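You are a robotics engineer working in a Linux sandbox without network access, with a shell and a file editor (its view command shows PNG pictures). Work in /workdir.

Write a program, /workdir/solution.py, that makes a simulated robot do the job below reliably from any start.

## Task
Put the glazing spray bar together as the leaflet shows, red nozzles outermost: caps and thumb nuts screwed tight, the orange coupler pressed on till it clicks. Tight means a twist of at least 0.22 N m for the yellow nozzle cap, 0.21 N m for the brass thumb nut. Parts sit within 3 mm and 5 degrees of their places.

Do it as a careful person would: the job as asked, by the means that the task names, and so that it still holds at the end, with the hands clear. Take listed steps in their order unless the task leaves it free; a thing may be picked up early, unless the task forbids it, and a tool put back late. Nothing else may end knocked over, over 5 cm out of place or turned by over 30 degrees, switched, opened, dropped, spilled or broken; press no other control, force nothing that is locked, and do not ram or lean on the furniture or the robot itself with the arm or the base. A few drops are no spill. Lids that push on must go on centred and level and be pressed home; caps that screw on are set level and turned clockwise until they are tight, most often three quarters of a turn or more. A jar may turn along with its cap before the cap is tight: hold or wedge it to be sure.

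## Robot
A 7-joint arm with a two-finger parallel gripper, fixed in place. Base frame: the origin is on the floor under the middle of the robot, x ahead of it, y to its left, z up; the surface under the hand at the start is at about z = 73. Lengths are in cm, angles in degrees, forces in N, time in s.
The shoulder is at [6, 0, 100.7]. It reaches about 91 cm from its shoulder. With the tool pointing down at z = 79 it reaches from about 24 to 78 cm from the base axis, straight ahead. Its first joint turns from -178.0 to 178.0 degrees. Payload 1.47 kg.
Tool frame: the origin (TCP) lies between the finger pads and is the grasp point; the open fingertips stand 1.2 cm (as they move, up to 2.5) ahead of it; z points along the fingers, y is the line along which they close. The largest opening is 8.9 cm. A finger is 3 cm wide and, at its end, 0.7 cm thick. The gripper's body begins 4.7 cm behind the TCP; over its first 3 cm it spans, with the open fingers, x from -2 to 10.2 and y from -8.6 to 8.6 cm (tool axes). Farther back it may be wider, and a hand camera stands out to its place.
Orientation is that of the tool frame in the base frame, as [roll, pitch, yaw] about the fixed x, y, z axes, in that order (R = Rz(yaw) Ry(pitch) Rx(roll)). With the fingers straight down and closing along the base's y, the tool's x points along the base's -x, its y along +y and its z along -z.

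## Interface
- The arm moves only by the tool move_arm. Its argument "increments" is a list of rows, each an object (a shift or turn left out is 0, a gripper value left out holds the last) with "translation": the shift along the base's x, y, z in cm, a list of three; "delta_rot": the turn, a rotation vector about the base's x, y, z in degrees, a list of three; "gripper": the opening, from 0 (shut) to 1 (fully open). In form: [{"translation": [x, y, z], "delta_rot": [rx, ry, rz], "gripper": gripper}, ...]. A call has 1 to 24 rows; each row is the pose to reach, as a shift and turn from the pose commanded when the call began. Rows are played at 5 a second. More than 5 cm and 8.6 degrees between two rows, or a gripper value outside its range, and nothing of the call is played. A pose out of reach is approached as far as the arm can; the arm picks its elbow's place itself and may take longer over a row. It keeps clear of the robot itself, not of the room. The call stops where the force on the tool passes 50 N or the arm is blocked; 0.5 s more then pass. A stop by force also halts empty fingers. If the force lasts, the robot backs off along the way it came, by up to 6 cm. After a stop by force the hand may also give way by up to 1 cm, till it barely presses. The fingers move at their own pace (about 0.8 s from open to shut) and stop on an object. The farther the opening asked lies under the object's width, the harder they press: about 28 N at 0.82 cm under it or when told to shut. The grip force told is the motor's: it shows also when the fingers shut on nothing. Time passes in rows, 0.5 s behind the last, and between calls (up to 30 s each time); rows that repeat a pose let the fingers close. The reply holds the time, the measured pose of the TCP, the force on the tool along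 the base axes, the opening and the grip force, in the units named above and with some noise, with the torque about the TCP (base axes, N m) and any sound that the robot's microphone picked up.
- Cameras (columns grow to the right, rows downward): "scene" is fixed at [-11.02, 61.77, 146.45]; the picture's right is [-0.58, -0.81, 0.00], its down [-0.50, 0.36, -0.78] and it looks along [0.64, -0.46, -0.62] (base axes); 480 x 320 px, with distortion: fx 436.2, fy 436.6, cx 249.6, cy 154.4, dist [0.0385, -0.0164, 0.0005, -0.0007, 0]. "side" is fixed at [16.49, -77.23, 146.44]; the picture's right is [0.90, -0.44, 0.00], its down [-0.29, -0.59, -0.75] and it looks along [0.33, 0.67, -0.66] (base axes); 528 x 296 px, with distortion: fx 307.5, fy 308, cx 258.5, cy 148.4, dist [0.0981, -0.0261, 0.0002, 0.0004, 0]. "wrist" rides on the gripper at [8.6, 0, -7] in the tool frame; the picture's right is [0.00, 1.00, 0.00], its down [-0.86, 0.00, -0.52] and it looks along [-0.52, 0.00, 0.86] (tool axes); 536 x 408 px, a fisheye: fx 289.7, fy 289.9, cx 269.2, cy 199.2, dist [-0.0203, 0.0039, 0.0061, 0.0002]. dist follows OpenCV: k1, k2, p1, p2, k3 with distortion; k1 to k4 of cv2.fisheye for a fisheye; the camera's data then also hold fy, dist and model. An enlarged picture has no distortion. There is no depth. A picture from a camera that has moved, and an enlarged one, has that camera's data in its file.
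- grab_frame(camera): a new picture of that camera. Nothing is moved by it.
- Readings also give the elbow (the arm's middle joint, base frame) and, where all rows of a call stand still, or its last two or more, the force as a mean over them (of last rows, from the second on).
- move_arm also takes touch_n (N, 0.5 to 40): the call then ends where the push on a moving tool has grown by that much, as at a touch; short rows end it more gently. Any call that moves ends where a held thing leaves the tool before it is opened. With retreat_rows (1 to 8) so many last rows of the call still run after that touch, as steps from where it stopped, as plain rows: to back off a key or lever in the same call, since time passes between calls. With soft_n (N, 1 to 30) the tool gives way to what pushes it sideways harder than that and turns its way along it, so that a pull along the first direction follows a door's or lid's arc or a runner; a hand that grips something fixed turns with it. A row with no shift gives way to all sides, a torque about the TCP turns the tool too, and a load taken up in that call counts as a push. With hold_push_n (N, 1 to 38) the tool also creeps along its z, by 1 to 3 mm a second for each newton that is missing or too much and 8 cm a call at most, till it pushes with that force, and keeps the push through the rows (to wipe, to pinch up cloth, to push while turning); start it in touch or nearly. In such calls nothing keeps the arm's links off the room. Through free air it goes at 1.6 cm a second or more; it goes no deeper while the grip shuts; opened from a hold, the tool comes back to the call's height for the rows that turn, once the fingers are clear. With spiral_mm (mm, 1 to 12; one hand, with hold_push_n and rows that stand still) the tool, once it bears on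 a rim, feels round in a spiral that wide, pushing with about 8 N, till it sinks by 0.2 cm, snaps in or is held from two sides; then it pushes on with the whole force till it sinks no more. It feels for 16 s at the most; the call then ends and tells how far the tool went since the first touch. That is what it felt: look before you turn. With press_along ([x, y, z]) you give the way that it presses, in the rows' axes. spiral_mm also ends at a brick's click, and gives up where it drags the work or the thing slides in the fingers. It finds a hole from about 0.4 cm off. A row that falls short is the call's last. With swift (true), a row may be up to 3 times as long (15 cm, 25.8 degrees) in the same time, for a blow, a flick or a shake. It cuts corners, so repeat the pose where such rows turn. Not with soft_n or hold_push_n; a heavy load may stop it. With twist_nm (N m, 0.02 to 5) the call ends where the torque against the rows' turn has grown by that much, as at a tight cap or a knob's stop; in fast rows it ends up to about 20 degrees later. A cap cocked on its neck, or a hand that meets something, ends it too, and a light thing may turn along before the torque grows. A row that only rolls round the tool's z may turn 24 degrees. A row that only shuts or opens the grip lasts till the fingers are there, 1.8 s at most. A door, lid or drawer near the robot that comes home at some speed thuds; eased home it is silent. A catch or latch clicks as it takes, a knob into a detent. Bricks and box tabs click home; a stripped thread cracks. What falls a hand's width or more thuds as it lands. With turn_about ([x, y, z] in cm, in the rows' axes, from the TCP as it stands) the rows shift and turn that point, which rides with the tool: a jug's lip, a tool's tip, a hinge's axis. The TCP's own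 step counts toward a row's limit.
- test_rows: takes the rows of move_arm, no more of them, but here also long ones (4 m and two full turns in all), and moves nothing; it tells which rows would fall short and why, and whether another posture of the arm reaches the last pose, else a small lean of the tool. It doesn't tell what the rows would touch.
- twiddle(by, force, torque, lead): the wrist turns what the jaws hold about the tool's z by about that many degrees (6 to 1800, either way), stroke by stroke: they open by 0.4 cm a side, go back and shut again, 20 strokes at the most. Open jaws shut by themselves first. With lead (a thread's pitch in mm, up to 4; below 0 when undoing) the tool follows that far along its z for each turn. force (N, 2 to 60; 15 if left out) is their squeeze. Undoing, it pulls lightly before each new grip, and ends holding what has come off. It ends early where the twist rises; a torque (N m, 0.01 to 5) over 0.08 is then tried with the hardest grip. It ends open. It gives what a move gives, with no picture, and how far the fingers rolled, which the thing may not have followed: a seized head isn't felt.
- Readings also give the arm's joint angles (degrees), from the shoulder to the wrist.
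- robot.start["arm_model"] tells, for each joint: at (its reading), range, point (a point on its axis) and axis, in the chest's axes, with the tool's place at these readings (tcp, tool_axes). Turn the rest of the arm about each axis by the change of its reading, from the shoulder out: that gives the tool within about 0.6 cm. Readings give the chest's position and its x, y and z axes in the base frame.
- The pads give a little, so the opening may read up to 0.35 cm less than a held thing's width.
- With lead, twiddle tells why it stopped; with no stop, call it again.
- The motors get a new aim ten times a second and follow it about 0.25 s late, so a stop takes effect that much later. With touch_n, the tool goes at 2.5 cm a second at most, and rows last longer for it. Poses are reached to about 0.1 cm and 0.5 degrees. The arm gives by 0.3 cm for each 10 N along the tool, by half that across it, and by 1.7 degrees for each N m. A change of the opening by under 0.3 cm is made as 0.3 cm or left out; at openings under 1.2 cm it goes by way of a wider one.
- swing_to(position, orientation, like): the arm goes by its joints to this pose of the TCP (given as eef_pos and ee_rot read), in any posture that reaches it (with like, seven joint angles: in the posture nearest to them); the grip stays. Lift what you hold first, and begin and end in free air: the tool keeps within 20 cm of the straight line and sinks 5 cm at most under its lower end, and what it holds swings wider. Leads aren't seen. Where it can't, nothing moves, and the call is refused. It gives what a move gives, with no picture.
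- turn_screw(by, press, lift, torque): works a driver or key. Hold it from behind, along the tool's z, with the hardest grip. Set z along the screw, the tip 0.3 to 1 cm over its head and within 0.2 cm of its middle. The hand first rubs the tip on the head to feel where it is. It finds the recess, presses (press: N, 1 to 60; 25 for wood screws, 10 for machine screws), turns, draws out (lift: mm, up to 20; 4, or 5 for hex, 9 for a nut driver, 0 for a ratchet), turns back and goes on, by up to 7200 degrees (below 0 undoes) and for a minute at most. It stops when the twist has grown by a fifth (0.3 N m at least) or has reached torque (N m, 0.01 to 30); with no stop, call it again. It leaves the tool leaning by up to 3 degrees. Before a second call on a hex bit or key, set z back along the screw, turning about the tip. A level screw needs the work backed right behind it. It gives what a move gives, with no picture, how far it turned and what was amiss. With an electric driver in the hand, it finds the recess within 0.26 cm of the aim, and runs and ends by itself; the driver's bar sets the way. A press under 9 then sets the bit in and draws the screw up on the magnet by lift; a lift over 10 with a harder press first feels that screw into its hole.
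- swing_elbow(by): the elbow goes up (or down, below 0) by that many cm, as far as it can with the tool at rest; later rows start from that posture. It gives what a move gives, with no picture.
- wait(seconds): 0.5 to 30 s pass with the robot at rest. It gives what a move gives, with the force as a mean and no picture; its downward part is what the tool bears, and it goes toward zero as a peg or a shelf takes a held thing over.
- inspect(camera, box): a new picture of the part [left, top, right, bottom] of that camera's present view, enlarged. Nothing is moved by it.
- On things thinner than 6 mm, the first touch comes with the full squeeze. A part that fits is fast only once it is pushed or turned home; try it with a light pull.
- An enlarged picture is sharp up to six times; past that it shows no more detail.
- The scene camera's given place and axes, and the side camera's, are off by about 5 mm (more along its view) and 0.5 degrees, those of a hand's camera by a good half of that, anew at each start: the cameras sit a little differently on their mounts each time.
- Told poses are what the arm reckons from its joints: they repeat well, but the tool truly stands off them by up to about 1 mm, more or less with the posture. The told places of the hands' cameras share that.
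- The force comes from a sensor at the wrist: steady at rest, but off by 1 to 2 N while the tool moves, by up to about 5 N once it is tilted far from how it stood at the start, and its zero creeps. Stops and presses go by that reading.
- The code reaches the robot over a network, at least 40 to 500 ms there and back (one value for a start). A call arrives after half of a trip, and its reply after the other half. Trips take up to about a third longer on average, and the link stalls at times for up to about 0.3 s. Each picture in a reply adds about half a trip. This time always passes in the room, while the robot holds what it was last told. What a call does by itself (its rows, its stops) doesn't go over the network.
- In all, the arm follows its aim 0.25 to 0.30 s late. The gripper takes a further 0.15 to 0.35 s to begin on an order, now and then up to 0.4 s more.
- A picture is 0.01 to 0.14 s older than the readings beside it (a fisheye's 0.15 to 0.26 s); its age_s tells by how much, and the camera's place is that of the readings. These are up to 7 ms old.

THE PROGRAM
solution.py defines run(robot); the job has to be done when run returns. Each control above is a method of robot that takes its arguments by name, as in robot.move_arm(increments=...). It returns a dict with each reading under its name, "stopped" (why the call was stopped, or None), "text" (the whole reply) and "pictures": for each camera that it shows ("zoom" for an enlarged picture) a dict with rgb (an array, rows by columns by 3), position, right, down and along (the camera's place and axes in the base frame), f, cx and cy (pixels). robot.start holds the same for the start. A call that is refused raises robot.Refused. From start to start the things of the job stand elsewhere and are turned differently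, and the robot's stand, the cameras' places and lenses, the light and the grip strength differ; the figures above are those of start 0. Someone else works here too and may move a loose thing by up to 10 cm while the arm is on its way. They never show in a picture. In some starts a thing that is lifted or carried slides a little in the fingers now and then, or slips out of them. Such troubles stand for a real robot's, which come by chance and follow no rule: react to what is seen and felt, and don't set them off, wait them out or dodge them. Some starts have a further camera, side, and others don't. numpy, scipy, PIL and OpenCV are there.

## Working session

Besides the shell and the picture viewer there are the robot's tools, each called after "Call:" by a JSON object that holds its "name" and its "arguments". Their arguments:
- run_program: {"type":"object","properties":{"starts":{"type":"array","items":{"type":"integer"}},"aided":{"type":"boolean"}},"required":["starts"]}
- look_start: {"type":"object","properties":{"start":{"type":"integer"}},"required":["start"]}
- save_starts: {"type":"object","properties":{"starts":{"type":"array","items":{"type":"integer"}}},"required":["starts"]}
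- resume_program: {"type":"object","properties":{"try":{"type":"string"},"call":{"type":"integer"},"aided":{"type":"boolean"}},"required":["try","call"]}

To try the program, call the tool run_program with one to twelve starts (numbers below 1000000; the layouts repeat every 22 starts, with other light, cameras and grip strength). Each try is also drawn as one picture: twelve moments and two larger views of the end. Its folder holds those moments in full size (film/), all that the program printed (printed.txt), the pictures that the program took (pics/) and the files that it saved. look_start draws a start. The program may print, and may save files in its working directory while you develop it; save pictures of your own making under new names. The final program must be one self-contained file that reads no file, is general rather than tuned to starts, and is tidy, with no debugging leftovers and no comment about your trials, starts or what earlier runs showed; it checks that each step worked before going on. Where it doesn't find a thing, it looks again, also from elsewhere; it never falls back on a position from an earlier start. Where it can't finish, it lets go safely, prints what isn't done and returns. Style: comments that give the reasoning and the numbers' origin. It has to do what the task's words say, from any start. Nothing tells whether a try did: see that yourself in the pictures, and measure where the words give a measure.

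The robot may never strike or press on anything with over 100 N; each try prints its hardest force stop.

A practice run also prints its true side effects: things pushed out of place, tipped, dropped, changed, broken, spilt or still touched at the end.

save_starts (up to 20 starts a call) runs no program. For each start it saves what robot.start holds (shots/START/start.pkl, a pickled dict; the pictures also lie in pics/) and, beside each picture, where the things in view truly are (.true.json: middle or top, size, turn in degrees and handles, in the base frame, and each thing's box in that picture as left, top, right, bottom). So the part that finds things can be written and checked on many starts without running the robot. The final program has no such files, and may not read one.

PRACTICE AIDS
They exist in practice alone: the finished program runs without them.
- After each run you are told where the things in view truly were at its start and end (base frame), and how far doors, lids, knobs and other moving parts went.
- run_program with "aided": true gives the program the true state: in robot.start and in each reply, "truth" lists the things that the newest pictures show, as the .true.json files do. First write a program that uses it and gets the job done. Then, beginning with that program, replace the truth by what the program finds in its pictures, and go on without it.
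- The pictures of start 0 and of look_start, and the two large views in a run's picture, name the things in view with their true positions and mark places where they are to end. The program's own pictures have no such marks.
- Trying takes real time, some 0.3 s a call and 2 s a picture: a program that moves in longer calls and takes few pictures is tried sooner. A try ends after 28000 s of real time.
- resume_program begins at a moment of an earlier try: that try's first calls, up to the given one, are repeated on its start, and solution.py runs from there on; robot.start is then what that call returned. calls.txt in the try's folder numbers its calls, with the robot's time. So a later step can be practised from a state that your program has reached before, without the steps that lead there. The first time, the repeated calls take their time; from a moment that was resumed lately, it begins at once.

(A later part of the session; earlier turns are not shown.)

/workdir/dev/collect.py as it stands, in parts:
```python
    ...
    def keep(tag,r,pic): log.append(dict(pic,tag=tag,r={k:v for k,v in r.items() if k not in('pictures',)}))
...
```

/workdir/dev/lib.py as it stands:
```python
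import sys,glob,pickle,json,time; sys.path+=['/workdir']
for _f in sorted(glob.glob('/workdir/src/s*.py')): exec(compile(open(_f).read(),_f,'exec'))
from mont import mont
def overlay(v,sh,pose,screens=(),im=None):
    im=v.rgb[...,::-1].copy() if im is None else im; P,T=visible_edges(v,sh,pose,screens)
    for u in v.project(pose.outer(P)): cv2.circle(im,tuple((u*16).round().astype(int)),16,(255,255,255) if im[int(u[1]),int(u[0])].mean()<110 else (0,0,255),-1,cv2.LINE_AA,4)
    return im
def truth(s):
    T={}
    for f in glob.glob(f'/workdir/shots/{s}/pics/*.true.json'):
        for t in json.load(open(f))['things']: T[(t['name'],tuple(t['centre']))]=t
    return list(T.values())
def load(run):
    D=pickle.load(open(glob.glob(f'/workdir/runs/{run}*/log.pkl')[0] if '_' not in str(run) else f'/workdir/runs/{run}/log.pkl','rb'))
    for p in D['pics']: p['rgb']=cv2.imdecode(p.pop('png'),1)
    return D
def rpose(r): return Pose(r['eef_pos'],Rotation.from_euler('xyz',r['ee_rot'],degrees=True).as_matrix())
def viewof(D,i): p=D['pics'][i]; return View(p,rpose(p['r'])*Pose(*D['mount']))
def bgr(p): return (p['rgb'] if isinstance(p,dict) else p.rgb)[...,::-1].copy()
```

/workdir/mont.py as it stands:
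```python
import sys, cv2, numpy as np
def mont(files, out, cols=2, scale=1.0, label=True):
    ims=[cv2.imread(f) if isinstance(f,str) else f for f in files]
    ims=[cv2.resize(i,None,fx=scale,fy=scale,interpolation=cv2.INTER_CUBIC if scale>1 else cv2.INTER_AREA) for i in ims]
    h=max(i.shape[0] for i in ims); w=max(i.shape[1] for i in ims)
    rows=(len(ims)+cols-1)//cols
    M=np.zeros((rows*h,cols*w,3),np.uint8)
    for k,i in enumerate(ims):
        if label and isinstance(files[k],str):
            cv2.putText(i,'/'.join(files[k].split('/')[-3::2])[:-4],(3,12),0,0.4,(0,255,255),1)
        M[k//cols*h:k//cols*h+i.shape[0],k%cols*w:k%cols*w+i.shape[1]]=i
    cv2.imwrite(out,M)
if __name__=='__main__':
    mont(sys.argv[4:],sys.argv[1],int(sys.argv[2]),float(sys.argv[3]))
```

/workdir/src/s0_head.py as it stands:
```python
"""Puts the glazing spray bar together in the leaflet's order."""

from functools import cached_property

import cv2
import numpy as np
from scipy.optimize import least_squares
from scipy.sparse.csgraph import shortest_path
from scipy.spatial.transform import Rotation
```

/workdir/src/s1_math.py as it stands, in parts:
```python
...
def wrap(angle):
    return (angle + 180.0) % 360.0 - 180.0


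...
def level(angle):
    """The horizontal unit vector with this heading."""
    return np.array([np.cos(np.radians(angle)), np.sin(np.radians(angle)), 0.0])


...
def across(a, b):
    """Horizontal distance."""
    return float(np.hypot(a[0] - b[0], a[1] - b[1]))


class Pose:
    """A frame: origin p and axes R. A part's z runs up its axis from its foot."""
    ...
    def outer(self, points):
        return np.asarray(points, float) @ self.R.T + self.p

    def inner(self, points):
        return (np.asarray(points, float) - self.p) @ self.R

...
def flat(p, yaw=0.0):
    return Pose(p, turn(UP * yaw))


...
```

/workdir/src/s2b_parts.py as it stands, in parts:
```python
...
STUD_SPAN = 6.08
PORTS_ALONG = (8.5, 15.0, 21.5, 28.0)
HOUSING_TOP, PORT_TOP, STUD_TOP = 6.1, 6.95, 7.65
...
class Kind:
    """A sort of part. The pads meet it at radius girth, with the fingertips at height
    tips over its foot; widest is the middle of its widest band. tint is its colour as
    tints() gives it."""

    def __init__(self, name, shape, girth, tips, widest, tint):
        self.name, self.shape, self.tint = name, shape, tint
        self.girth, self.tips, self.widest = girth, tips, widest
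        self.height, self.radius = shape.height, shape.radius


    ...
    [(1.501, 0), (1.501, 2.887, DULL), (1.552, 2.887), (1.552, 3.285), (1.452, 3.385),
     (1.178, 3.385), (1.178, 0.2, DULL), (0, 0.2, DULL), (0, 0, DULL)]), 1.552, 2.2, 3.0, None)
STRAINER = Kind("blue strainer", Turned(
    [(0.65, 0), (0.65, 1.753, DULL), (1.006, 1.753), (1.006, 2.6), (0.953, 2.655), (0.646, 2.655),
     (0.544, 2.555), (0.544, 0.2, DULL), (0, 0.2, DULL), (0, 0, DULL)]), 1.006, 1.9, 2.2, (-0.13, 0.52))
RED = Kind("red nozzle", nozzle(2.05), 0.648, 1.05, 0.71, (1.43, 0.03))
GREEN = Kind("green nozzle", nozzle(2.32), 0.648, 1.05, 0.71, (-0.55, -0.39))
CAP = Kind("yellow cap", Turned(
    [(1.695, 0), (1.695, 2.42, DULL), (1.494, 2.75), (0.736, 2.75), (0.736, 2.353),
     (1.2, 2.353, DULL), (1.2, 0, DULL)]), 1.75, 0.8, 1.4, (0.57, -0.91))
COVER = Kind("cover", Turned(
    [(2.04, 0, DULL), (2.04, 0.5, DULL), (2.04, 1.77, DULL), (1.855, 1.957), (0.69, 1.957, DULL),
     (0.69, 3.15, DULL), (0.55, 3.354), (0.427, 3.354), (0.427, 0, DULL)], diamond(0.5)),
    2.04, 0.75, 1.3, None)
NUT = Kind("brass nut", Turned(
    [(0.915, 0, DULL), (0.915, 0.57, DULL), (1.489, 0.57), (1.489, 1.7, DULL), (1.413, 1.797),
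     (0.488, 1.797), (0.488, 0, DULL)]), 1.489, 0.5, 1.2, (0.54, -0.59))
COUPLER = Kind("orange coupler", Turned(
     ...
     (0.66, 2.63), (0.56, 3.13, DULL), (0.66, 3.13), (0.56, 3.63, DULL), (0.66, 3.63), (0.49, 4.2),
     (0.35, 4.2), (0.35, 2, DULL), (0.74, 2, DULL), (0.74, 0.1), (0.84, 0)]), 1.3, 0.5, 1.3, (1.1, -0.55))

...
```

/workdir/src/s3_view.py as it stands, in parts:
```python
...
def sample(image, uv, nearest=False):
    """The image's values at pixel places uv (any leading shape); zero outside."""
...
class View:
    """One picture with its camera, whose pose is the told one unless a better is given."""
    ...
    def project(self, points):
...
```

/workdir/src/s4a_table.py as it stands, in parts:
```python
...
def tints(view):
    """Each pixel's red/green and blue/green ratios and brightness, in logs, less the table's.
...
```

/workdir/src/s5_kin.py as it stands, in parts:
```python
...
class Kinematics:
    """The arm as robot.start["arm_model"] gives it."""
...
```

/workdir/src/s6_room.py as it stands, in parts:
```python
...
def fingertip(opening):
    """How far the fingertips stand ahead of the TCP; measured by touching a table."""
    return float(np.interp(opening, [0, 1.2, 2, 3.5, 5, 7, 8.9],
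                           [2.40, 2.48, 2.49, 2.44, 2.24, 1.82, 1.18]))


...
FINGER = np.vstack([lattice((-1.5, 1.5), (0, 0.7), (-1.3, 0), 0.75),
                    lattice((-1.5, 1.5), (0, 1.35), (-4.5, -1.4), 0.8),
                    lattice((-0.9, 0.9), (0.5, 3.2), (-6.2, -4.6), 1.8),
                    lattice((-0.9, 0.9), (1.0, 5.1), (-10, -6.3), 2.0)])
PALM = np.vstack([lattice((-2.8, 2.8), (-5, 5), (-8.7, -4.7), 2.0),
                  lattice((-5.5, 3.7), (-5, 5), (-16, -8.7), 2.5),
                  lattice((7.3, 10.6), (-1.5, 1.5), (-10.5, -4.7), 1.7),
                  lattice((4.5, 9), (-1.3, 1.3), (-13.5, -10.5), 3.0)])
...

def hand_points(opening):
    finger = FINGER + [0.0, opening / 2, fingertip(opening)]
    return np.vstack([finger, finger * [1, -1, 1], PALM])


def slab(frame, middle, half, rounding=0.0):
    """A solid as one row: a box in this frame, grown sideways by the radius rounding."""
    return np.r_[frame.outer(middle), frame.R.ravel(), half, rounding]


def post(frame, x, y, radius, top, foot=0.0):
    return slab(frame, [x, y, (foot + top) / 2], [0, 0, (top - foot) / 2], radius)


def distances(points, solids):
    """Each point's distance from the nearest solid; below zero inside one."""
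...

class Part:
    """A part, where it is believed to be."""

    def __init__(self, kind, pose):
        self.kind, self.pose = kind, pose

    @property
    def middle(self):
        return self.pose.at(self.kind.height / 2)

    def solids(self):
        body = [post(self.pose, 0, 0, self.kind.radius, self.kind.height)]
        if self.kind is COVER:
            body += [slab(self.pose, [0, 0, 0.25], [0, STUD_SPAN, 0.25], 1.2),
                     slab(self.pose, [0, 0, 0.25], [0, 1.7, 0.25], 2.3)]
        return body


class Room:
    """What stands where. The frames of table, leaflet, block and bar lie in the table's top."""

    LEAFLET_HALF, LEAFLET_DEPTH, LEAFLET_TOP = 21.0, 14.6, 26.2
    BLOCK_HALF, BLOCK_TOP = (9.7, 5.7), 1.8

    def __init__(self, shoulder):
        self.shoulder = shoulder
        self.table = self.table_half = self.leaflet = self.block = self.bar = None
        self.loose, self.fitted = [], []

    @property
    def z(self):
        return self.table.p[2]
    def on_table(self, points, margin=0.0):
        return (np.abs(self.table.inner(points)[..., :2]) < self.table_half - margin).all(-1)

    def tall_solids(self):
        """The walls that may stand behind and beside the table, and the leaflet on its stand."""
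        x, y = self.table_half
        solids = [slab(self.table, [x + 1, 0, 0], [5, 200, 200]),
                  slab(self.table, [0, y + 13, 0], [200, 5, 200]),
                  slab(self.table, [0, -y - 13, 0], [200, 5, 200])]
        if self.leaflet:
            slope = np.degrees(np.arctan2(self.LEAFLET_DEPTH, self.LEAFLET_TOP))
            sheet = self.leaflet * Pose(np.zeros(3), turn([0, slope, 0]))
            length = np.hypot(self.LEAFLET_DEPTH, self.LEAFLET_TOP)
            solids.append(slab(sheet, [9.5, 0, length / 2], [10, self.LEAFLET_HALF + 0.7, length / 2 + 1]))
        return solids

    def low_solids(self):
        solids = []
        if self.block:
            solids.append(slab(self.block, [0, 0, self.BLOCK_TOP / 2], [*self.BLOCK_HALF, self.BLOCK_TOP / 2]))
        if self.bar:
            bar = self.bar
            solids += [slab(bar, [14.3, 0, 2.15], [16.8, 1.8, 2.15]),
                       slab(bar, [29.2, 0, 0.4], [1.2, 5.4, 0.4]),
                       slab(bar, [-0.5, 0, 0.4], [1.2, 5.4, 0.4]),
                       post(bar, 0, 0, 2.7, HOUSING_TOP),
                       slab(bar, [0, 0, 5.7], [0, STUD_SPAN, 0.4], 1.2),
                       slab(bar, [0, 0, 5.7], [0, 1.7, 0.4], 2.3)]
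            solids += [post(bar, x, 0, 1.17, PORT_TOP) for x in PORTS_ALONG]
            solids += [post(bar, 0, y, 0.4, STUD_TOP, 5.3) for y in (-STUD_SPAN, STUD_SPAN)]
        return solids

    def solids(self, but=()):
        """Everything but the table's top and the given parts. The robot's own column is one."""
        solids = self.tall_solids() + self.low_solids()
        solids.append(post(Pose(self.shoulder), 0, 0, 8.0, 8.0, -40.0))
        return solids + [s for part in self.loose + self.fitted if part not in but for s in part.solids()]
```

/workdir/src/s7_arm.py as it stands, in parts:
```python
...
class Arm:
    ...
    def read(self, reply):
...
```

View /workdir/tmp/a.png

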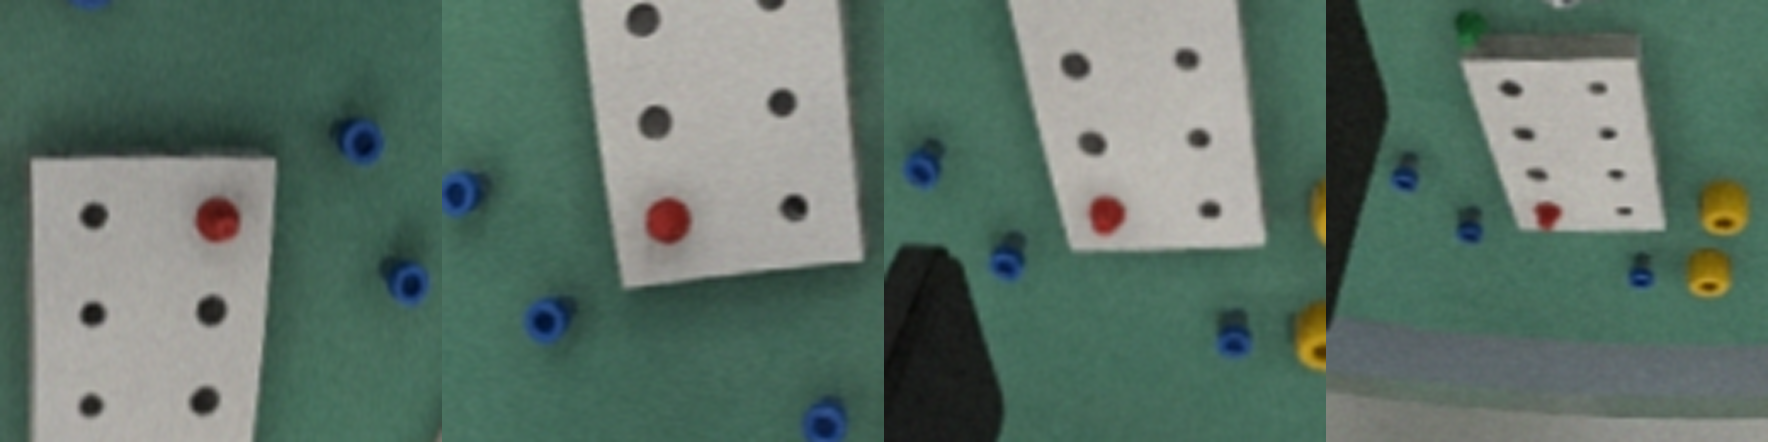

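```bash
cd /workdir && git init -q 2>/dev/null; rm -f src/s4a_table.py && python3 - <<'E'
import re
s=open('src/s2b_parts.py').read()
s=s.replace("1.552, 2.2, 3.0, None)",'1.552, 2.2, 3.0, "grey")').replace("(-0.13, 0.52))",'"blue")').replace("(1.43, 0.03))",'"red")').replace("(-0.55, -0.39))",'"green")').replace("(0.57, -0.91))",'"yellow")').replace("1.3, None)",'1.3, "grey")').replace("(0.54, -0.59))",'"yellow")').replace("(1.1, -0.55))",'"orange")')
s=s.replace('''widest is the middle of its widest band. tint is its colour as
    tints() gives it."""''','''widest is the middle of its widest band."""''').replace("tint","colour")
open('src/s2b_parts.py','w').write(s)
s=open('src/s6_room.py').read()
s=s.replace("BLOCK_HALF, BLOCK_TOP = (9.7, 5.7), 1.8","TRAY_HALF, TRAY_TOP = (9.6, 5.6), 2.4").replace("BLOCK","TRAY").replace("block","tray")
a=s.index("    def low_solids"); b=s.index("    def solids(self, but")
s=s[:a]+'''    def low_solids(self):
        return (tray_solids(self.tray) if self.tray else []) + (bar_solids(self.bar) if self.bar else [])

'''+s[b:]
s=s.replace("    TRAY_HALF, TRAY_TOP = (9.6, 5.6), 2.4\n","").replace("    LEAFLET_HALF, LEAFLET_DEPTH, LEAFLET_TOP = 21.0, 14.6, 26.2\n\n","").replace("self.LEAFLET","LEAFLET")
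s=s.replace('''class Part:''','''# The leaflet is an A3 sheet that leans back; the tray holds small parts in eight holes.
LEAFLET_HALF, LEAFLET_DEPTH, LEAFLET_TOP = 21.0, 14.6, 26.2
TRAY_TOP = 2.4


def tray_solids(frame):
    return [slab(frame, [0, 0, TRAY_TOP / 2], [9.5, 5.5, TRAY_TOP / 2])]


def plate_solids(frame, foot, top):
    """The diamond that is both the bar's flange and the cover's plate."""
    middle, half = [0, 0, (foot + top) / 2], (top - foot) / 2
    return [slab(frame, middle, [0, length, half], width)
            for length, width in ((STUD_SPAN, 1.15), (3.4, 1.85), (1.4, 2.4), (0, 2.7))]


def bar_solids(frame):
    """The bar's frame lies under the housing, with x towards the ports."""
    return ([slab(frame, [14.3, 0, 2.15], [16.8, 1.8, 2.15]), post(frame, 0, 0, 2.4, HOUSING_TOP)]
            + [slab(frame, [x, 0, 0.4], [1.2, 5.4, 0.4]) for x in (-0.5, 29.2)]
            + plate_solids(frame, 5.3, HOUSING_TOP)
            + [post(frame, x, 0, 1.17, PORT_TOP) for x in PORTS_ALONG]
            + [post(frame, 0, y, 0.4, STUD_TOP, 5.3) for y in (-STUD_SPAN, STUD_SPAN)])


class Part:''')
a=s.index("        body = [post(self.pose"); b=s.index("class Room")
s=s[:a]+'''        if self.kind is COVER:
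            return plate_solids(self.pose, 0, 0.5) + [post(self.pose, 0, 0, COVER.radius, COVER.height)]
        return [post(self.pose, 0, 0, self.kind.radius, self.kind.height)]


'''+s[b:]
s=s.replace('''def hand_points(opening):
    finger = FINGER + [0.0, opening / 2, fingertip(opening)]
    return np.vstack([finger, finger * [1, -1, 1], PALM])
''','''def finger_points(opening):
    finger = FINGER + [0.0, opening / 2, fingertip(opening)]
    return [finger, finger * [1, -1, 1]]


def hand_points(opening):
    return np.vstack(finger_points(opening) + [PALM])
''')
open('src/s6_room.py','w').write(s)
E
cat > src/s6b_survey.py <<'E'


# ---------------------------------------------------------------- finding things from above

# Colours are told in the plane of log(red/green) and log(blue/green), counted from the table's
# own colour, which cancels the light's and the camera's cast. Each has a range of directions
# (degrees) and of distances; mixing with the table at a rim changes only the distance.
COLOURS = {"table": (-180, 180, 0.0, 0.17), "grey": (-5, 55, 0.2, 0.7), "red": (-16, 11, 0.85, 9),
           "orange": (-46, -18, 0.75, 9), "yellow": (-85, -46, 0.55, 9),
           "green": (-178, -115, 0.25, 9), "blue": (65, 140, 0.3, 9)}


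def log_colours(view):
    return np.log(cv2.GaussianBlur(view.rgb.astype(np.float32), (0, 0), 0.8) + 6.0)


def table_tone(views):
    """The log colour of the green table, which is the largest green thing in any wide picture."""
    greens = []
    for view in views:
        hue, saturation, value = cv2.split(cv2.cvtColor(view.rgb, cv2.COLOR_RGB2HSV))
        greens.append(log_colours(view)[(hue > 48) & (hue < 92) & (saturation > 35) & (value > 35)])
    greens = np.vstack(greens)
    return np.median(greens, 0) if len(greens) > 200 else np.zeros(3, np.float32)


def colour_masks(view, tone):
    d = log_colours(view) - tone
    red, blue = d[..., 0] - d[..., 1], d[..., 2] - d[..., 1]
    direction, distance = np.degrees(np.arctan2(blue, red)), np.hypot(red, blue)
    lit = d.max(2) > -1.1
    return {name: lit & (direction >= a) & (direction <= b) & (distance >= near) & (distance < far)
            for name, (a, b, near, far) in COLOURS.items()}


def find_table(views, z, robot_at):
    """The table as a frame in its middle, x pointing away from the robot, and its half sizes."""
    cell = 0.8
    span = np.arange(-130.0, 130.0, cell)
    grid = np.dstack(np.meshgrid(span, span) + (np.full((len(span),) * 2, z),))
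    green = np.zeros(grid.shape[:2], np.uint8)
    for view in views:
        mask = colour_masks(view, table_tone([view]))["table"]
        green |= sample(mask.astype(np.uint8), view.project(grid), True)
    green = cv2.morphologyEx(green, cv2.MORPH_OPEN, np.ones((7, 7), np.uint8))
    count, labels, stats, _ = cv2.connectedComponentsWithStats(green)
    if count < 2:
        return None, None
    cells = cv2.findNonZero((labels == 1 + stats[1:, 4].argmax()).astype(np.uint8))
    middle, sides, angle = cv2.minAreaRect(cells)
    middle = np.append(span[0] + cell * np.array(middle), z)
    yaw = angle + (0 if sides[0] < sides[1] else 90)
    yaw += 0 if level(yaw) @ (middle - robot_at) > 0 else 180
    return flat(middle, yaw), cell * np.array(sorted(sides)) / 2


def clear_of_hand(view, tool, opening):
    """The pixels that show neither a finger nor, in the lowest eighth, the palm."""
    mask = np.ones(view.size[::-1], np.uint8)
    for finger in finger_points(opening):
        outline = cv2.convexHull(view.project(tool.outer(finger)).astype(np.int32))
        cv2.fillConvexPoly(mask, outline, 0)
    mask[int(0.86 * len(mask)):] = 0
    return cv2.erode(mask, np.ones((17, 17), np.uint8))


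class Chart:
    """Level slices through the air over the table. Each cell holds the share of the pictures
    that show each colour there; only on a thing's own surface do they all agree."""

    CELL = 0.35
    LEVELS = 0.5 + 0.95 * np.arange(11)

    def __init__(self, room, views, masks, tone):
        self.room = room
        x, y = (np.arange(-half, half, self.CELL) for half in room.table_half)
        self.grid = room.table.outer(np.dstack(np.meshgrid(x, y) + (np.zeros((len(y), len(x))),)))
        votes = np.zeros((len(self.LEVELS), len(y), len(x), len(COLOURS) + 1), np.float32)
        for view, mask in zip(views, masks):
            layers = np.dstack([*colour_masks(view, tone).values(), mask]) * mask[..., None]
            for slice_votes, height in zip(votes, self.LEVELS):
                points = self.grid + height * UP
                # Pictures from straight above count most: they are sharpest and hide least.
                way = points - view.camera.p
                weight = (way[..., 2] ** 2 / (way ** 2).sum(2)) ** 3
                slice_votes += sample(layers, view.project(points), True) * weight[..., None]
        self.shares = {name: votes[..., i] / (votes[..., -1] + 0.01) for i, name in enumerate(COLOURS)}
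        self.things = (votes[..., -1] - votes[..., 0]) / (votes[..., -1] + 0.01)

    def slice_at(self, height):
        return int(np.abs(self.LEVELS - height).argmin())

    def forget(self, solids, margin):
        """Wipe these solids off the chart, so that they aren't taken for something else."""
        for i, height in enumerate(self.LEVELS):
            cells = np.nonzero(self.things[i] > 0.1)
            inside = distances(self.grid[cells] + height * UP, solids) < margin
            for layer in (self.things, *self.shares.values()):
                layer[i, cells[0][inside], cells[1][inside]] = 0

    def match(self, layer, template, size, yaws):
        """The frame in which the template fits best, and by how much its inside beats its
        surroundings. template(points) gives (height, inside, surroundings) for each slice."""
        span = np.arange(-int(size / self.CELL), int(size / self.CELL) + 1) * self.CELL
        points = np.dstack(np.meshgrid(span, span) + (np.zeros((len(span),) * 2),))
        slices = [(layer[self.slice_at(height)], (inside / inside.sum() - around / around.sum()).astype(np.float32))
                  for height, inside, around in template(points)]
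        best = (-1.0, None)
        for yaw in yaws:
            spin = cv2.getRotationMatrix2D((len(span) // 2,) * 2, -yaw, 1.0)
            merit = sum(cv2.filter2D(image, -1, cv2.warpAffine(kernel, spin, kernel.shape),
                                     borderType=cv2.BORDER_CONSTANT) for image, kernel in slices)
            if merit.max() / len(slices) > best[0]:
                place = self.grid[np.unravel_index(merit.argmax(), merit.shape)]
                best = merit.max() / len(slices), flat(place, self.room.table.yaw + yaw)
        return best

    def match_solids(self, layer, solids, heights, size, yaws):
        def template(points):
            for height in heights:
                tops = distances((points + (height - 0.2) * UP).reshape(-1, 3), solids) < 0
                inside = tops.reshape(points.shape[:2])
                away = cv2.distanceTransform((~inside).astype(np.uint8), cv2.DIST_L2, 3) * self.CELL
                yield height, inside, (away > 0.3) & (away < 1.8)

        return self.match(layer, template, size, yaws)

    def leaflet(self):
        """Only the sheet's lower edge and the ends of it are sharp on the chart."""
        def template(points):
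            x, y = points[..., 0], np.abs(points[..., 1])
            inside = (x > 0) & (x < 4) & (y < LEAFLET_HALF)
            yield 0.5, inside, (x > -3) & (x < 3) & (y < LEAFLET_HALF + 5) & ~inside & (x < 0) | (
                (np.abs(x) < 3) & (y > LEAFLET_HALF) & (y < LEAFLET_HALF + 5))

        return self.match(self.shares["grey"], template, 27, np.arange(-70, 71, 2))

    def bar(self):
        middle = Pose([-14.0, 0, 0])
        merit, frame = self.match_solids(self.things, bar_solids(middle), (4.3, HOUSING_TOP), 20,
                                         np.arange(0, 360, 2))
        return merit, frame * middle

    def tray(self):
        return self.match_solids(self.shares["grey"], tray_solids(Pose(np.zeros(3))), (TRAY_TOP,), 14,
                                 np.arange(0, 180, 3))

    def cover(self):
        return self.match_solids(self.shares["grey"], plate_solids(Pose(np.zeros(3)), 0, 0.5), (0.5,), 10,
                                 np.arange(0, 180, 4))

    def spots(self, colour, radius, least):
        """The middles of the patches of this colour, the plainest first, with their merit."""
        merit = gaussian_filter(self.shares[colour], (0.7, 0.7 * radius / self.CELL, 0.7 * radius / self.CELL),
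                                mode="nearest")
        found = []
        for i, row, column in np.argwhere((merit == maximum_filter(merit, (3, 5, 5))) & (merit > least)):
            found.append((merit[i, row, column], self.grid[row, column] + self.LEVELS[i] * UP))
        return sorted(found, key=lambda spot: -spot[0])
E
sed -i 's/^from scipy.optimize import least_squares/from scipy.ndimage import gaussian_filter, maximum_filter\n&/' src/s0_head.py
cat > tmp/q.py <<'E'
import sys; sys.path+=['dev']
from lib import *
ims=[]
for s in (0,3,6,8):
    st=pickle.load(open(f'runs/006_start{s}/start.pkl','rb')); K=Kinematics(st); room=Room(K.shoulder)
    room.table,room.table_half=find_table([View(p) for p in st['pictures'].values()],73.,K.shoulder)
    L=[l for l in pickle.load(open(f'runs/006_start{s}/log.pkl','rb')) if l['tag']=='survey']; V=[View(l) for l in L]
    t0=time.time(); C=Chart(room,V,[clear_of_hand(v,rpose(l['r']),8.9) for v,l in zip(V,L)],table_tone(V)); t1=time.time()
    ims.append(cv2.cvtColor((np.hstack([C.things[0],C.things[4]])*255).astype(np.uint8),cv2.COLOR_GRAY2BGR))
    P=lambda m,f:(round(float(m),2),f.p[:2].round(1).tolist(),round(f.yaw))
    m,room.leaflet=C.leaflet(); print(s,'leaflet',P(m,room.leaflet)); C.forget(room.tall_solids(),.3)
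    m,room.tray=C.tray(); print(' tray',P(m,room.tray)); 
    m,room.bar=C.bar(); T=truth(s); b=[t for t in T if 'bar' in t['name']][0]; print(' bar',P(m,room.bar),(np.array(b['centre'])+14.1*level(b['yaw']))[:2].round(1),wrap(b['yaw']+180))
    G=C.shares['grey'].copy(); keep={k:v.copy() for k,v in C.shares.items()}
    C.forget(room.low_solids(),1.); m,c=C.cover(); print(' cover',P(m,c),[(t['centre'],t['yaw']) for t in T if 'cover' in t['name']]); C.forget(Part(COVER,c).solids(),1)
    for col,r in(('grey',1.5),('red',1),('green',1),('blue',1),('yellow',1.5),('orange',1.3)):
        o=[]
        if col!='grey': C.shares[col]=keep[col]
        for m,p in C.spots(col,r,.12):
            t=min(T,key=lambda t:across(t['centre'],p)); d=across(t['centre'],p); o.append(f"{m:.2f}@{p[2]-73:.1f}"+(f"={t['name'].split()[-1][:4]}{d:.1f}" if d<3 else f"?{room.table.inner(p)[:2].round().astype(int).tolist()}"))
        print('  ',col,*o[:14])
    print(' time',round(t1-t0,1),round(time.time()-t1,1))
mont(ims,'tmp/a.png',4,1)
E
python3 tmp/q.py
```

```text
0 leaflet (0.93, [78.1, -9.9], 6)
 tray (0.83, [61.0, 32.8], 90)
 bar (0.55, [57.8, -14.8], 90) [ 57.7 -14.6] 89.0
 cover (0.83, [47.7, -24.9], 96) [([47.8, -24.8, 74.7], -84.0)]
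   grey 0.99@6.2?[-15, 30] 0.99@10.0?[-16, 34] 0.99@8.1?[3, -1] 0.98@10.0?[4, 3] 0.98@10.0?[7, -22] 0.97@10.0?[4, 10] 0.96@8.1?[-17, -13] 0.95@6.2?[4, -14] 0.95@0.5?[31, -7] 0.95@10.0?[1, -12] 0.95@8.1?[-40, 56] 0.95@3.3?[-25, 66] 0.94@3.3?[-18, 66] 0.94@0.5?[31, -15]
   red 0.58@0.5=nozz0.1 0.57@0.5=nozz0.2 0.20@8.1?[-6, 19] 0.19@10.0?[-6, 20] 0.19@8.1?[-5, 16] 0.19@10.0?[-6, 16] 0.15@10.0?[-12, 45]
   green 0.41@0.5=nozz0.1 0.29@0.5=nozz0.2 0.16@9.0?[-33, 15] 0.13@10.0?[-26, -5]
   blue 0.72@0.5=stra0.8 0.71@1.5=stra0.5 0.70@2.4=stra0.1 0.69@1.5=stra0.4 0.30@10.0=stra0.7 0.29@10.0?[-8, 39] 0.27@10.0?[-8, 36] 0.25@10.0?[-7, 13] 0.21@10.0?[-17, 18] 0.17@10.0?[-20, 49]
   yellow 0.86@0.5=cap0.7 0.68@0.5=cap0.4 0.59@0.5=cap0.1 0.54@0.5?[-3, -4] 0.54@0.5=nut0.2 0.47@0.5=cap0.4 0.28@10.0?[-27, 32] 0.26@10.0=nut2.5 0.15@10.0=cap2.4 0.15@10.0?[-25, 23] 0.14@10.0?[-26, 12]
   orange 0.71@0.5?[-24, -47] 0.30@0.5=cap0.7 0.17@0.5=cap0.6 0.17@2.4=cap0.7 0.15@8.1=cap1.1 0.14@10.0=cap1.5
 time 0.8 2.1
3 leaflet (0.91, [47.8, 53.5], 43)
 tray (0.84, [15.9, 62.7], 135)
 bar (0.57, [47.6, 28.5], 135) [47.7 28.7] 135.0
 cover (0.8, [47.1, 14.2], 157) [([47.0, 14.1, 74.7], -23.0)]
   grey 0.99@6.2?[-14, 29] 0.99@10.0?[-15, 33] 0.98@8.1?[3, 12] 0.98@10.0?[5, 20] 0.96@10.0?[5, -7] 0.95@8.1?[-15, -12] 0.95@6.2?[-40, 55] 0.95@0.5?[29, 0] 0.95@3.3?[-25, 65] 0.94@6.2?[3, -2] 0.94@0.5?[32, 11] 0.94@6.2?[-25, 62] 0.94@1.5?[-40, 65] 0.94@10.0?[1, 2]
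   red 0.54@0.5=nozz0.1 0.52@0.5=nozz0.2 0.21@10.0=nozz1.5 0.19@10.0=nozz2.4 0.17@9.0=nozz1.9
   green 0.71@0.5=nozz0.1 0.53@0.5=nozz0.1 0.25@10.0?[-4, 33] 0.24@10.0?[-5, 37] 0.20@10.0=nozz2.8
   blue 0.69@1.5=stra0.2 0.68@1.5=stra0.2 0.66@1.5=stra0.2 0.63@0.5=stra0.4 0.35@10.0?[-2, 29] 0.31@8.1=stra1.0 0.28@10.0?[-4, -14] 0.24@10.0=stra2.7 0.23@10.0?[-3, 32]
   yellow 0.84@0.5=cap0.4 0.75@0.5=cap0.2 0.67@0.5=cap0.2 0.61@0.5=cap0.3 0.58@0.5=nut0.2 0.27@10.0?[-5, -30] 0.16@10.0?[-31, 8] 0.15@10.0?[-31, -2] 0.13@10.0?[-26, 27]
   orange 0.71@0.5?[-12, -51] 0.38@10.0?[-13, -51] 0.12@6.2=cap0.3
 time 0.7 2.0
6 leaflet (0.94, [71.4, 11.7], -12)
 tray (0.83, [56.7, 31.3], 93)
 bar (0.58, [54.1, -16.3], 88) [ 54.1 -16.2] 88.0
 cover (0.88, [72.8, -26.1], 28) [([73.3, -26.4, 74.7], -152.0)]
   grey 1.00@6.2?[-13, 27] 0.98@7.2?[4, 18] 0.98@10.0?[8, 25] 0.97@10.0?[3, -1] 0.96@0.5?[29, 5] 0.96@8.1?[-14, -16] 0.96@3.3?[-40, 59] 0.96@5.2?[-22, 64] 0.95@5.2?[-26, 64] 0.94@6.2?[2, 5] 0.93@0.5?[32, 19] 0.93@10.0?[0, 8] 0.93@10.0?[5, 8] 0.92@9.0?[-14, 5]
   red 0.53@2.4=nozz0.3 0.49@0.5=nozz0.3 0.22@10.0=nozz2.9 0.19@8.1=nozz2.7 0.17@10.0?[32, -3] 0.16@8.1?[-34, 40] 0.13@8.1?[35, -2]
   green 0.63@0.5=nozz0.2 0.31@0.5=nozz0.2 0.20@10.0?[-9, 17] 0.16@10.0?[34, 2]
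   blue 0.71@1.5=stra0.2 0.71@1.5=stra0.2 0.70@1.5=stra0.2 0.65@1.5=stra0.2 0.34@10.0?[-3, 35] 0.30@10.0?[-6, 43] 0.29@10.0?[-3, 38] 0.22@10.0?[-17, 45] 0.15@10.0?[-25, 24]
   yellow 0.74@0.5=cap0.0 0.72@0.5=cap0.1 0.58@0.5=cap0.2 0.54@0.5=cap0.4 0.46@0.5?[-29, -37] 0.25@7.2?[-31, 2] 0.23@0.5=nut0.0 0.22@10.0?[-30, 10]
   orange 0.71@0.5?[-24, -27] 0.17@1.5=cap0.3 0.16@1.5=cap0.6
 time 0.7 1.9
8 leaflet (0.76, [85.8, 5.2], 90)
 tray (0.82, [56.0, 43.0], 90)
 bar (0.43, [37.5, 7.1], -2) [64.4  3.9] 174.0
 cover (0.45, [105.4, 34.6], 178) [([52.8, -11.2, 74.7], -69.0)]
   grey 0.99@6.2?[-2, 14] 0.99@10.0?[3, 15] 0.98@9.0?[-35, -11] 0.97@10.0?[-35, -4] 0.96@7.2?[-35, -5] 0.95@9.0?[-35, 5] 0.94@10.0?[21, 39] 0.94@10.0?[-35, -21] 0.93@7.2?[-35, -24] 0.91@10.0?[28, 28] 0.91@10.0?[28, 23] 0.87@7.2?[-35, -30] 0.84@7.2?[-35, 26] 0.82@8.1?[-33, 30]
   red 0.59@0.5=nozz0.2 0.57@0.5=nozz0.0 0.29@10.0?[15, 12] 0.14@10.0?[12, 12] 0.12@10.0?[14, 33]
   green 0.64@0.5=nozz0.2 0.37@0.5=nozz0.3 0.29@10.0=nozz1.6 0.16@10.0?[12, 28] 0.12@10.0?[-19, 28]
   blue 0.69@1.5=stra0.7 0.68@2.4=stra0.1 0.68@2.4=stra0.2 0.65@1.5=stra0.1 0.19@10.0?[-1, 25] 0.13@10.0?[-3, 31]
   yellow 0.83@0.5=cap0.4 0.79@0.5=cap0.3 0.76@1.5=cap0.1 0.48@6.2=cap2.0 0.12@10.0?[-28, 6]
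   orange
 time 0.4 1.2
```

View /workdir/tmp/a.png

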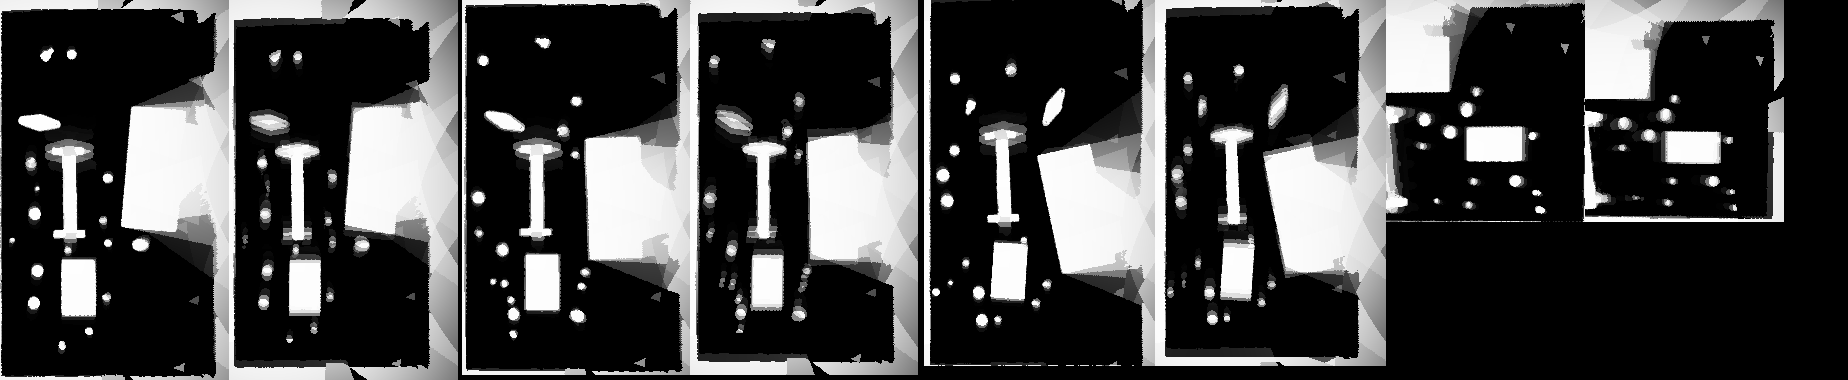

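```bash
cd /workdir && python3 - <<'E'
s=open('src/s6b_survey.py').read()
s=s.replace('''    count, labels, stats, _ = cv2.connectedComponentsWithStats(green)
''','''    # The bar and the leaflet can cut the green in two; gaps of up to 17 cm are bridged.
    green = cv2.morphologyEx(green, cv2.MORPH_CLOSE, cv2.getStructuringElement(cv2.MORPH_ELLIPSE, (21, 21)),
                             borderType=cv2.BORDER_CONSTANT, borderValue=0)
    count, labels, stats, _ = cv2.connectedComponentsWithStats(green)
''')
s=s.replace('"yellow": (-85, -46, 0.55, 9)','"yellow": (-85, -44, 0.4, 9)').replace('"orange": (-46, -18','"orange": (-44, -18')
s=s.replace('''            yield 0.5, inside, (x > -3) & (x < 3) & (y < LEAFLET_HALF + 5) & ~inside & (x < 0) | (
                (np.abs(x) < 3) & (y > LEAFLET_HALF) & (y < LEAFLET_HALF + 5))
''','''            yield 0.5, inside, (np.abs(x) < 3) & (y < LEAFLET_HALF + 5) & ~inside
''')
a=s.index("    def forget"); b=s.index("    def match(self")
s=s[:a]+'''    def near(self, solids, margin):
        """The cells within margin of these solids, of those where something shows."""
        cells = np.nonzero(self.things > 0.05)
        points = self.grid[cells[1:]] + self.LEVELS[cells[0], None] * UP
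        found = np.zeros(self.things.shape, bool)
        found[cells] = np.concatenate([distances(some, solids) < margin
                                       for some in np.array_split(points, 40)])
        return found

    def forget(self, solids, margin, colours=COLOURS):
        """Wipe these solids off the chart, so that they aren't taken for something else."""
        cells = self.near(solids, margin)
        for colour in colours:
            self.shares[colour][cells] = 0

'''+s[b:]
a=s.index("    def spots")
s=s[:a]+'''    def spots(self):
        """(merit, kind, place) of each patch that may be a loose part, the plainest first."""
        room, found = self.room, []
        supported = self.near(room.low_solids(), 3.0) | (self.LEVELS < 3.5)[:, None, None]
        supported &= room.on_table(self.grid, 2.0)
        for kind in (FILTER, STRAINER, RED, GREEN, CAP, COUPLER):
            inner, outer = (gaussian_filter(self.shares[kind.colour], (0, width, width))
                            for width in np.array([0.6, 1.8]) * kind.radius / self.CELL)
            merit = (inner - outer) * supported
            if kind is FILTER:
                # Other grey things leave long streaks; the filter has table all round it.
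                merit -= 1.5 * outer
                merit += 0.55 * inner * supported
            for i, row, column in np.argwhere((merit == maximum_filter(merit, (3, 5, 5))) & (merit > 0.08)):
                # Higher slices count a little less: a single picture agrees with them all.
                found.append((merit[i, row, column] * (1 - 0.02 * i), kind,
                              self.grid[row, column] + self.LEVELS[i] * UP))
        kept = []
        for merit, kind, place in sorted(found, key=lambda spot: -spot[0]):
            if all(across(place, other) > 2.0 for _, _, other in kept):
                kept.append((merit, kind, place))
        return kept
'''
open('src/s6b_survey.py','w').write(s)
E
cat > tmp/q.py <<'E'
import sys; sys.path+=['dev']
from lib import *
for s in range(12):
    st=pickle.load(open(f'shots/{s}/start.pkl','rb')); K=Kinematics(st)
    print([(lambda t,h:(t.p[:2].round().astype(int).tolist(),round(t.yaw),h.round().astype(int).tolist()))(*find_table([View(p) for n,p in st['pictures'].items() if n!=skip],73.,K.shoulder)) for skip in('','side')])
for s in (0,3,6,8):
    st=pickle.load(open(f'runs/006_start{s}/start.pkl','rb')); K=Kinematics(st); room=Room(K.shoulder)
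    L=[l for l in pickle.load(open(f'runs/006_start{s}/log.pkl','rb')) if l['tag']=='survey']; V=[View(l) for l in L]
    room.table,room.table_half=find_table(V,73.,K.shoulder); print(s,room.table.p.round(1),round(room.table.yaw),room.table_half)
    t0=time.time(); C=Chart(room,V,[clear_of_hand(v,rpose(l['r']),8.9) for v,l in zip(V,L)],table_tone(V)); t1=time.time()
    P=lambda m,f:(round(float(m),2),f.p[:2].round(1).tolist(),round(f.yaw))
    m,room.leaflet=C.leaflet(); print(' leaflet',P(m,room.leaflet),end=''); C.forget(room.tall_solids(),.3)
    m,room.tray=C.tray(); print(' tray',P(m,room.tray),end=''); 
    m,room.bar=C.bar(); T=truth(s); b=[t for t in T if 'bar' in t['name']][0]; print(' bar',P(m,room.bar),(np.array(b['centre'])+14.1*level(b['yaw']))[:2].round(1),wrap(b['yaw']+180))
    C.forget(room.low_solids(),.7,['grey']); m,c=C.cover(); print(' cover',P(m,c),[(t['centre'],t['yaw']) for t in T if 'cover' in t['name']]); C.forget(Part(COVER,c).solids(),1,['grey'])
    o=[]
    for m,k,p in C.spots():
        t=min(T,key=lambda t:across(t['centre'],p)); d=across(t['centre'],p); o.append(f"{k.colour[:4]}{m:.2f}@{p[2]-73:.1f}"+(f"={t['name'].split()[-1][:4]}{d:.1f}" if d<3 else f"?{room.table.inner(p)[:2].round().astype(int).tolist()}"))
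    print('  ',len(o),*o[:26]); print(' time',round(t1-t0,1),round(time.time()-t1,1))
E
python3 tmp/q.py
```

```text
[([74, -1], 0, [40, 66]), ([74, -2], 0, [40, 66])]
[([68, 5], 0, [39, 65]), ([68, 5], 0, [39, 65])]
[([58, 13], 0, [39, 68]), ([59, 13], -1, [38, 68])]
[([48, 48], 45, [40, 66]), ([49, 48], 45, [40, 65])]
[([73, 0], 0, [39, 65]), ([74, 0], 0, [39, 64])]
[([62, -3], 0, [38, 67]), ([62, -3], 0, [38, 66])]
[([68, 0], 0, [40, 64]), ([68, 0], 0, [40, 64])]
[([63, 5], 1, [40, 65]), ([63, 6], 1, [40, 65])]
[([68, 10], 0, [39, 65]), ([68, 9], 1, [39, 64])]
[([56, 41], 45, [40, 66]), ([57, 41], 45, [40, 66])]
[([51, -43], -45, [39, 67]), ([51, -43], -45, [39, 66])]
[([55, 42], 45, [40, 67]), ([55, 41], 46, [40, 66])]
0 [72.  -1.2 73. ] 0 [38.  65.6]
 leaflet (0.9, [77.8, -9.1], 4) tray (0.83, [61.0, 32.9], 90) bar (0.55, [57.8, -14.7], 90) [ 57.7 -14.6] 89.0
 cover (0.83, [47.7, -24.8], 96) [([47.8, -24.8, 74.7], -84.0)]
   71 grey0.75@3.3=filt0.2 yell0.64@1.5=cap0.2 grey0.63@2.4?[-29, -24] blue0.62@1.5=stra0.5 grey0.62@2.4?[-18, 15] blue0.62@1.5=stra0.2 blue0.61@2.4=stra0.1 grey0.61@2.4?[-10, 15] blue0.61@2.4=stra0.3 oran0.60@1.5?[-22, -47] yell0.59@0.5=cap0.3 grey0.58@2.4?[-20, -23] grey0.57@6.2?[-15, -9] red0.56@0.5=nozz0.3 yell0.55@0.5=cap0.2 grey0.54@4.3?[-10, -14] red0.54@0.5=nozz0.4 grey0.53@3.3?[4, 11] yell0.52@0.5?[-1, -4] yell0.50@0.5=cap0.5 grey0.50@4.3?[-19, -13] yell0.50@0.5=nut0.1 grey0.49@6.2?[-15, 5] grey0.49@7.2=bar2.3 grey0.48@3.3?[7, -26] gree0.42@0.5=nozz0.1
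 time 0.8 2.5
3 [47.6 47.6 73. ] 45 [38.46660767 64.48813477]
 leaflet (0.87, [47.9, 53.3], 43) tray (0.84, [16.3, 62.7], 135) bar (0.55, [47.4, 28.5], 135) [47.7 28.7] 135.0
 cover (0.79, [46.9, 13.7], 157) [([47.0, 14.1, 74.7], -23.0)]
   66 grey0.70@2.4=filt0.2 yell0.64@0.5=cap0.1 blue0.60@1.5=stra0.1 yell0.60@0.5=cap0.2 blue0.60@1.5=stra0.2 gree0.59@0.5=nozz0.1 oran0.59@0.5?[-10, -51] blue0.58@1.5=stra0.1 grey0.58@6.2?[-14, -8] blue0.57@1.5=stra0.2 yell0.57@1.5=cap0.3 grey0.56@4.3?[-18, -13] grey0.55@2.4?[-29, -25] grey0.55@2.4?[-17, 16] yell0.54@0.5=cap0.2 grey0.53@2.4?[-10, 16] yell0.52@0.5=nut0.1 red0.52@0.5=nozz0.1 red0.52@0.5=nozz0.1 grey0.52@4.3?[-9, -13] gree0.52@0.5=nozz0.0 grey0.50@7.2=bar2.4 grey0.49@7.2?[-14, 5] grey0.48@3.3?[5, 23] grey0.45@2.4?[-20, -22] grey0.45@0.5?[32, -62]
 time 0.7 2.5
6 [66.8  0.  73. ] 0 [37.6 64.4]
 leaflet (0.92, [71.2, 11.5], -12) tray (0.84, [56.9, 31.1], 93) bar (0.57, [53.9, -16.1], 88) [ 54.1 -16.2] 88.0
 cover (0.88, [73.0, -26.6], 28) [([73.3, -26.4, 74.7], -152.0)]
   62 grey0.76@3.3=filt0.2 blue0.62@1.5=stra0.3 blue0.61@2.4=stra0.3 blue0.61@2.4=stra0.1 grey0.60@6.2?[-13, -11] grey0.59@2.4?[3, -23] oran0.59@0.5?[-23, -27] grey0.59@2.4?[-8, 13] yell0.59@0.5=cap0.2 grey0.59@2.4?[7, -31] grey0.59@2.4?[-16, 13] grey0.58@4.3?[-18, -16] blue0.58@1.5=stra0.1 yell0.57@1.5=cap0.2 gree0.56@1.5=nozz0.4 red0.54@2.4=nozz0.0 yell0.53@0.5=cap0.2 red0.53@0.5=nozz0.2 grey0.52@4.3?[-8, -16] grey0.52@7.2=bar2.3 grey0.51@5.2?[-12, 2] grey0.50@3.3?[8, 30] yell0.50@0.5=cap0.3 yell0.48@0.5?[-28, -36] grey0.42@3.3?[0, -7] grey0.41@6.2?[-12, 8]
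 time 0.7 2.5
8 [67.6  9.6 73. ] 0 [38.3999939  65.19998779]
 leaflet (0.93, [74.4, 6.0], 0) tray (0.81, [56.2, 43.1], 90) bar (0.51, [64.5, 3.8], 174) [64.4  3.9] 174.0
 cover (0.86, [53.0, -11.2], 112) [([52.8, -11.2, 74.7], -69.0)]
   72 grey0.77@3.3=filt0.2 grey0.70@2.4?[-32, -7] grey0.69@2.4?[-31, 1] yell0.64@1.5=cap0.2 yell0.64@1.5=cap0.2 yell0.63@1.5=cap0.1 grey0.62@2.4?[-10, -19] blue0.61@2.4=stra0.1 oran0.61@1.5?[-32, -31] yell0.60@1.5=cap0.2 grey0.60@2.4?[-19, -22] blue0.60@2.4=stra0.2 blue0.60@2.4=stra0.1 blue0.57@2.4=stra0.1 red0.57@0.5=nozz0.2 gree0.57@1.5=nozz0.4 grey0.57@5.2?[-8, -5] grey0.56@4.3?[-3, -11] red0.55@1.5=nozz0.4 grey0.54@4.3?[-2, -1] grey0.51@3.3?[6, 16] yell0.51@1.5?[1, -33] yell0.51@0.5=nut0.2 grey0.49@3.3?[6, -23] grey0.46@0.5?[1, -3] grey0.43@5.2=bar2.3
 time 0.7 2.6
```

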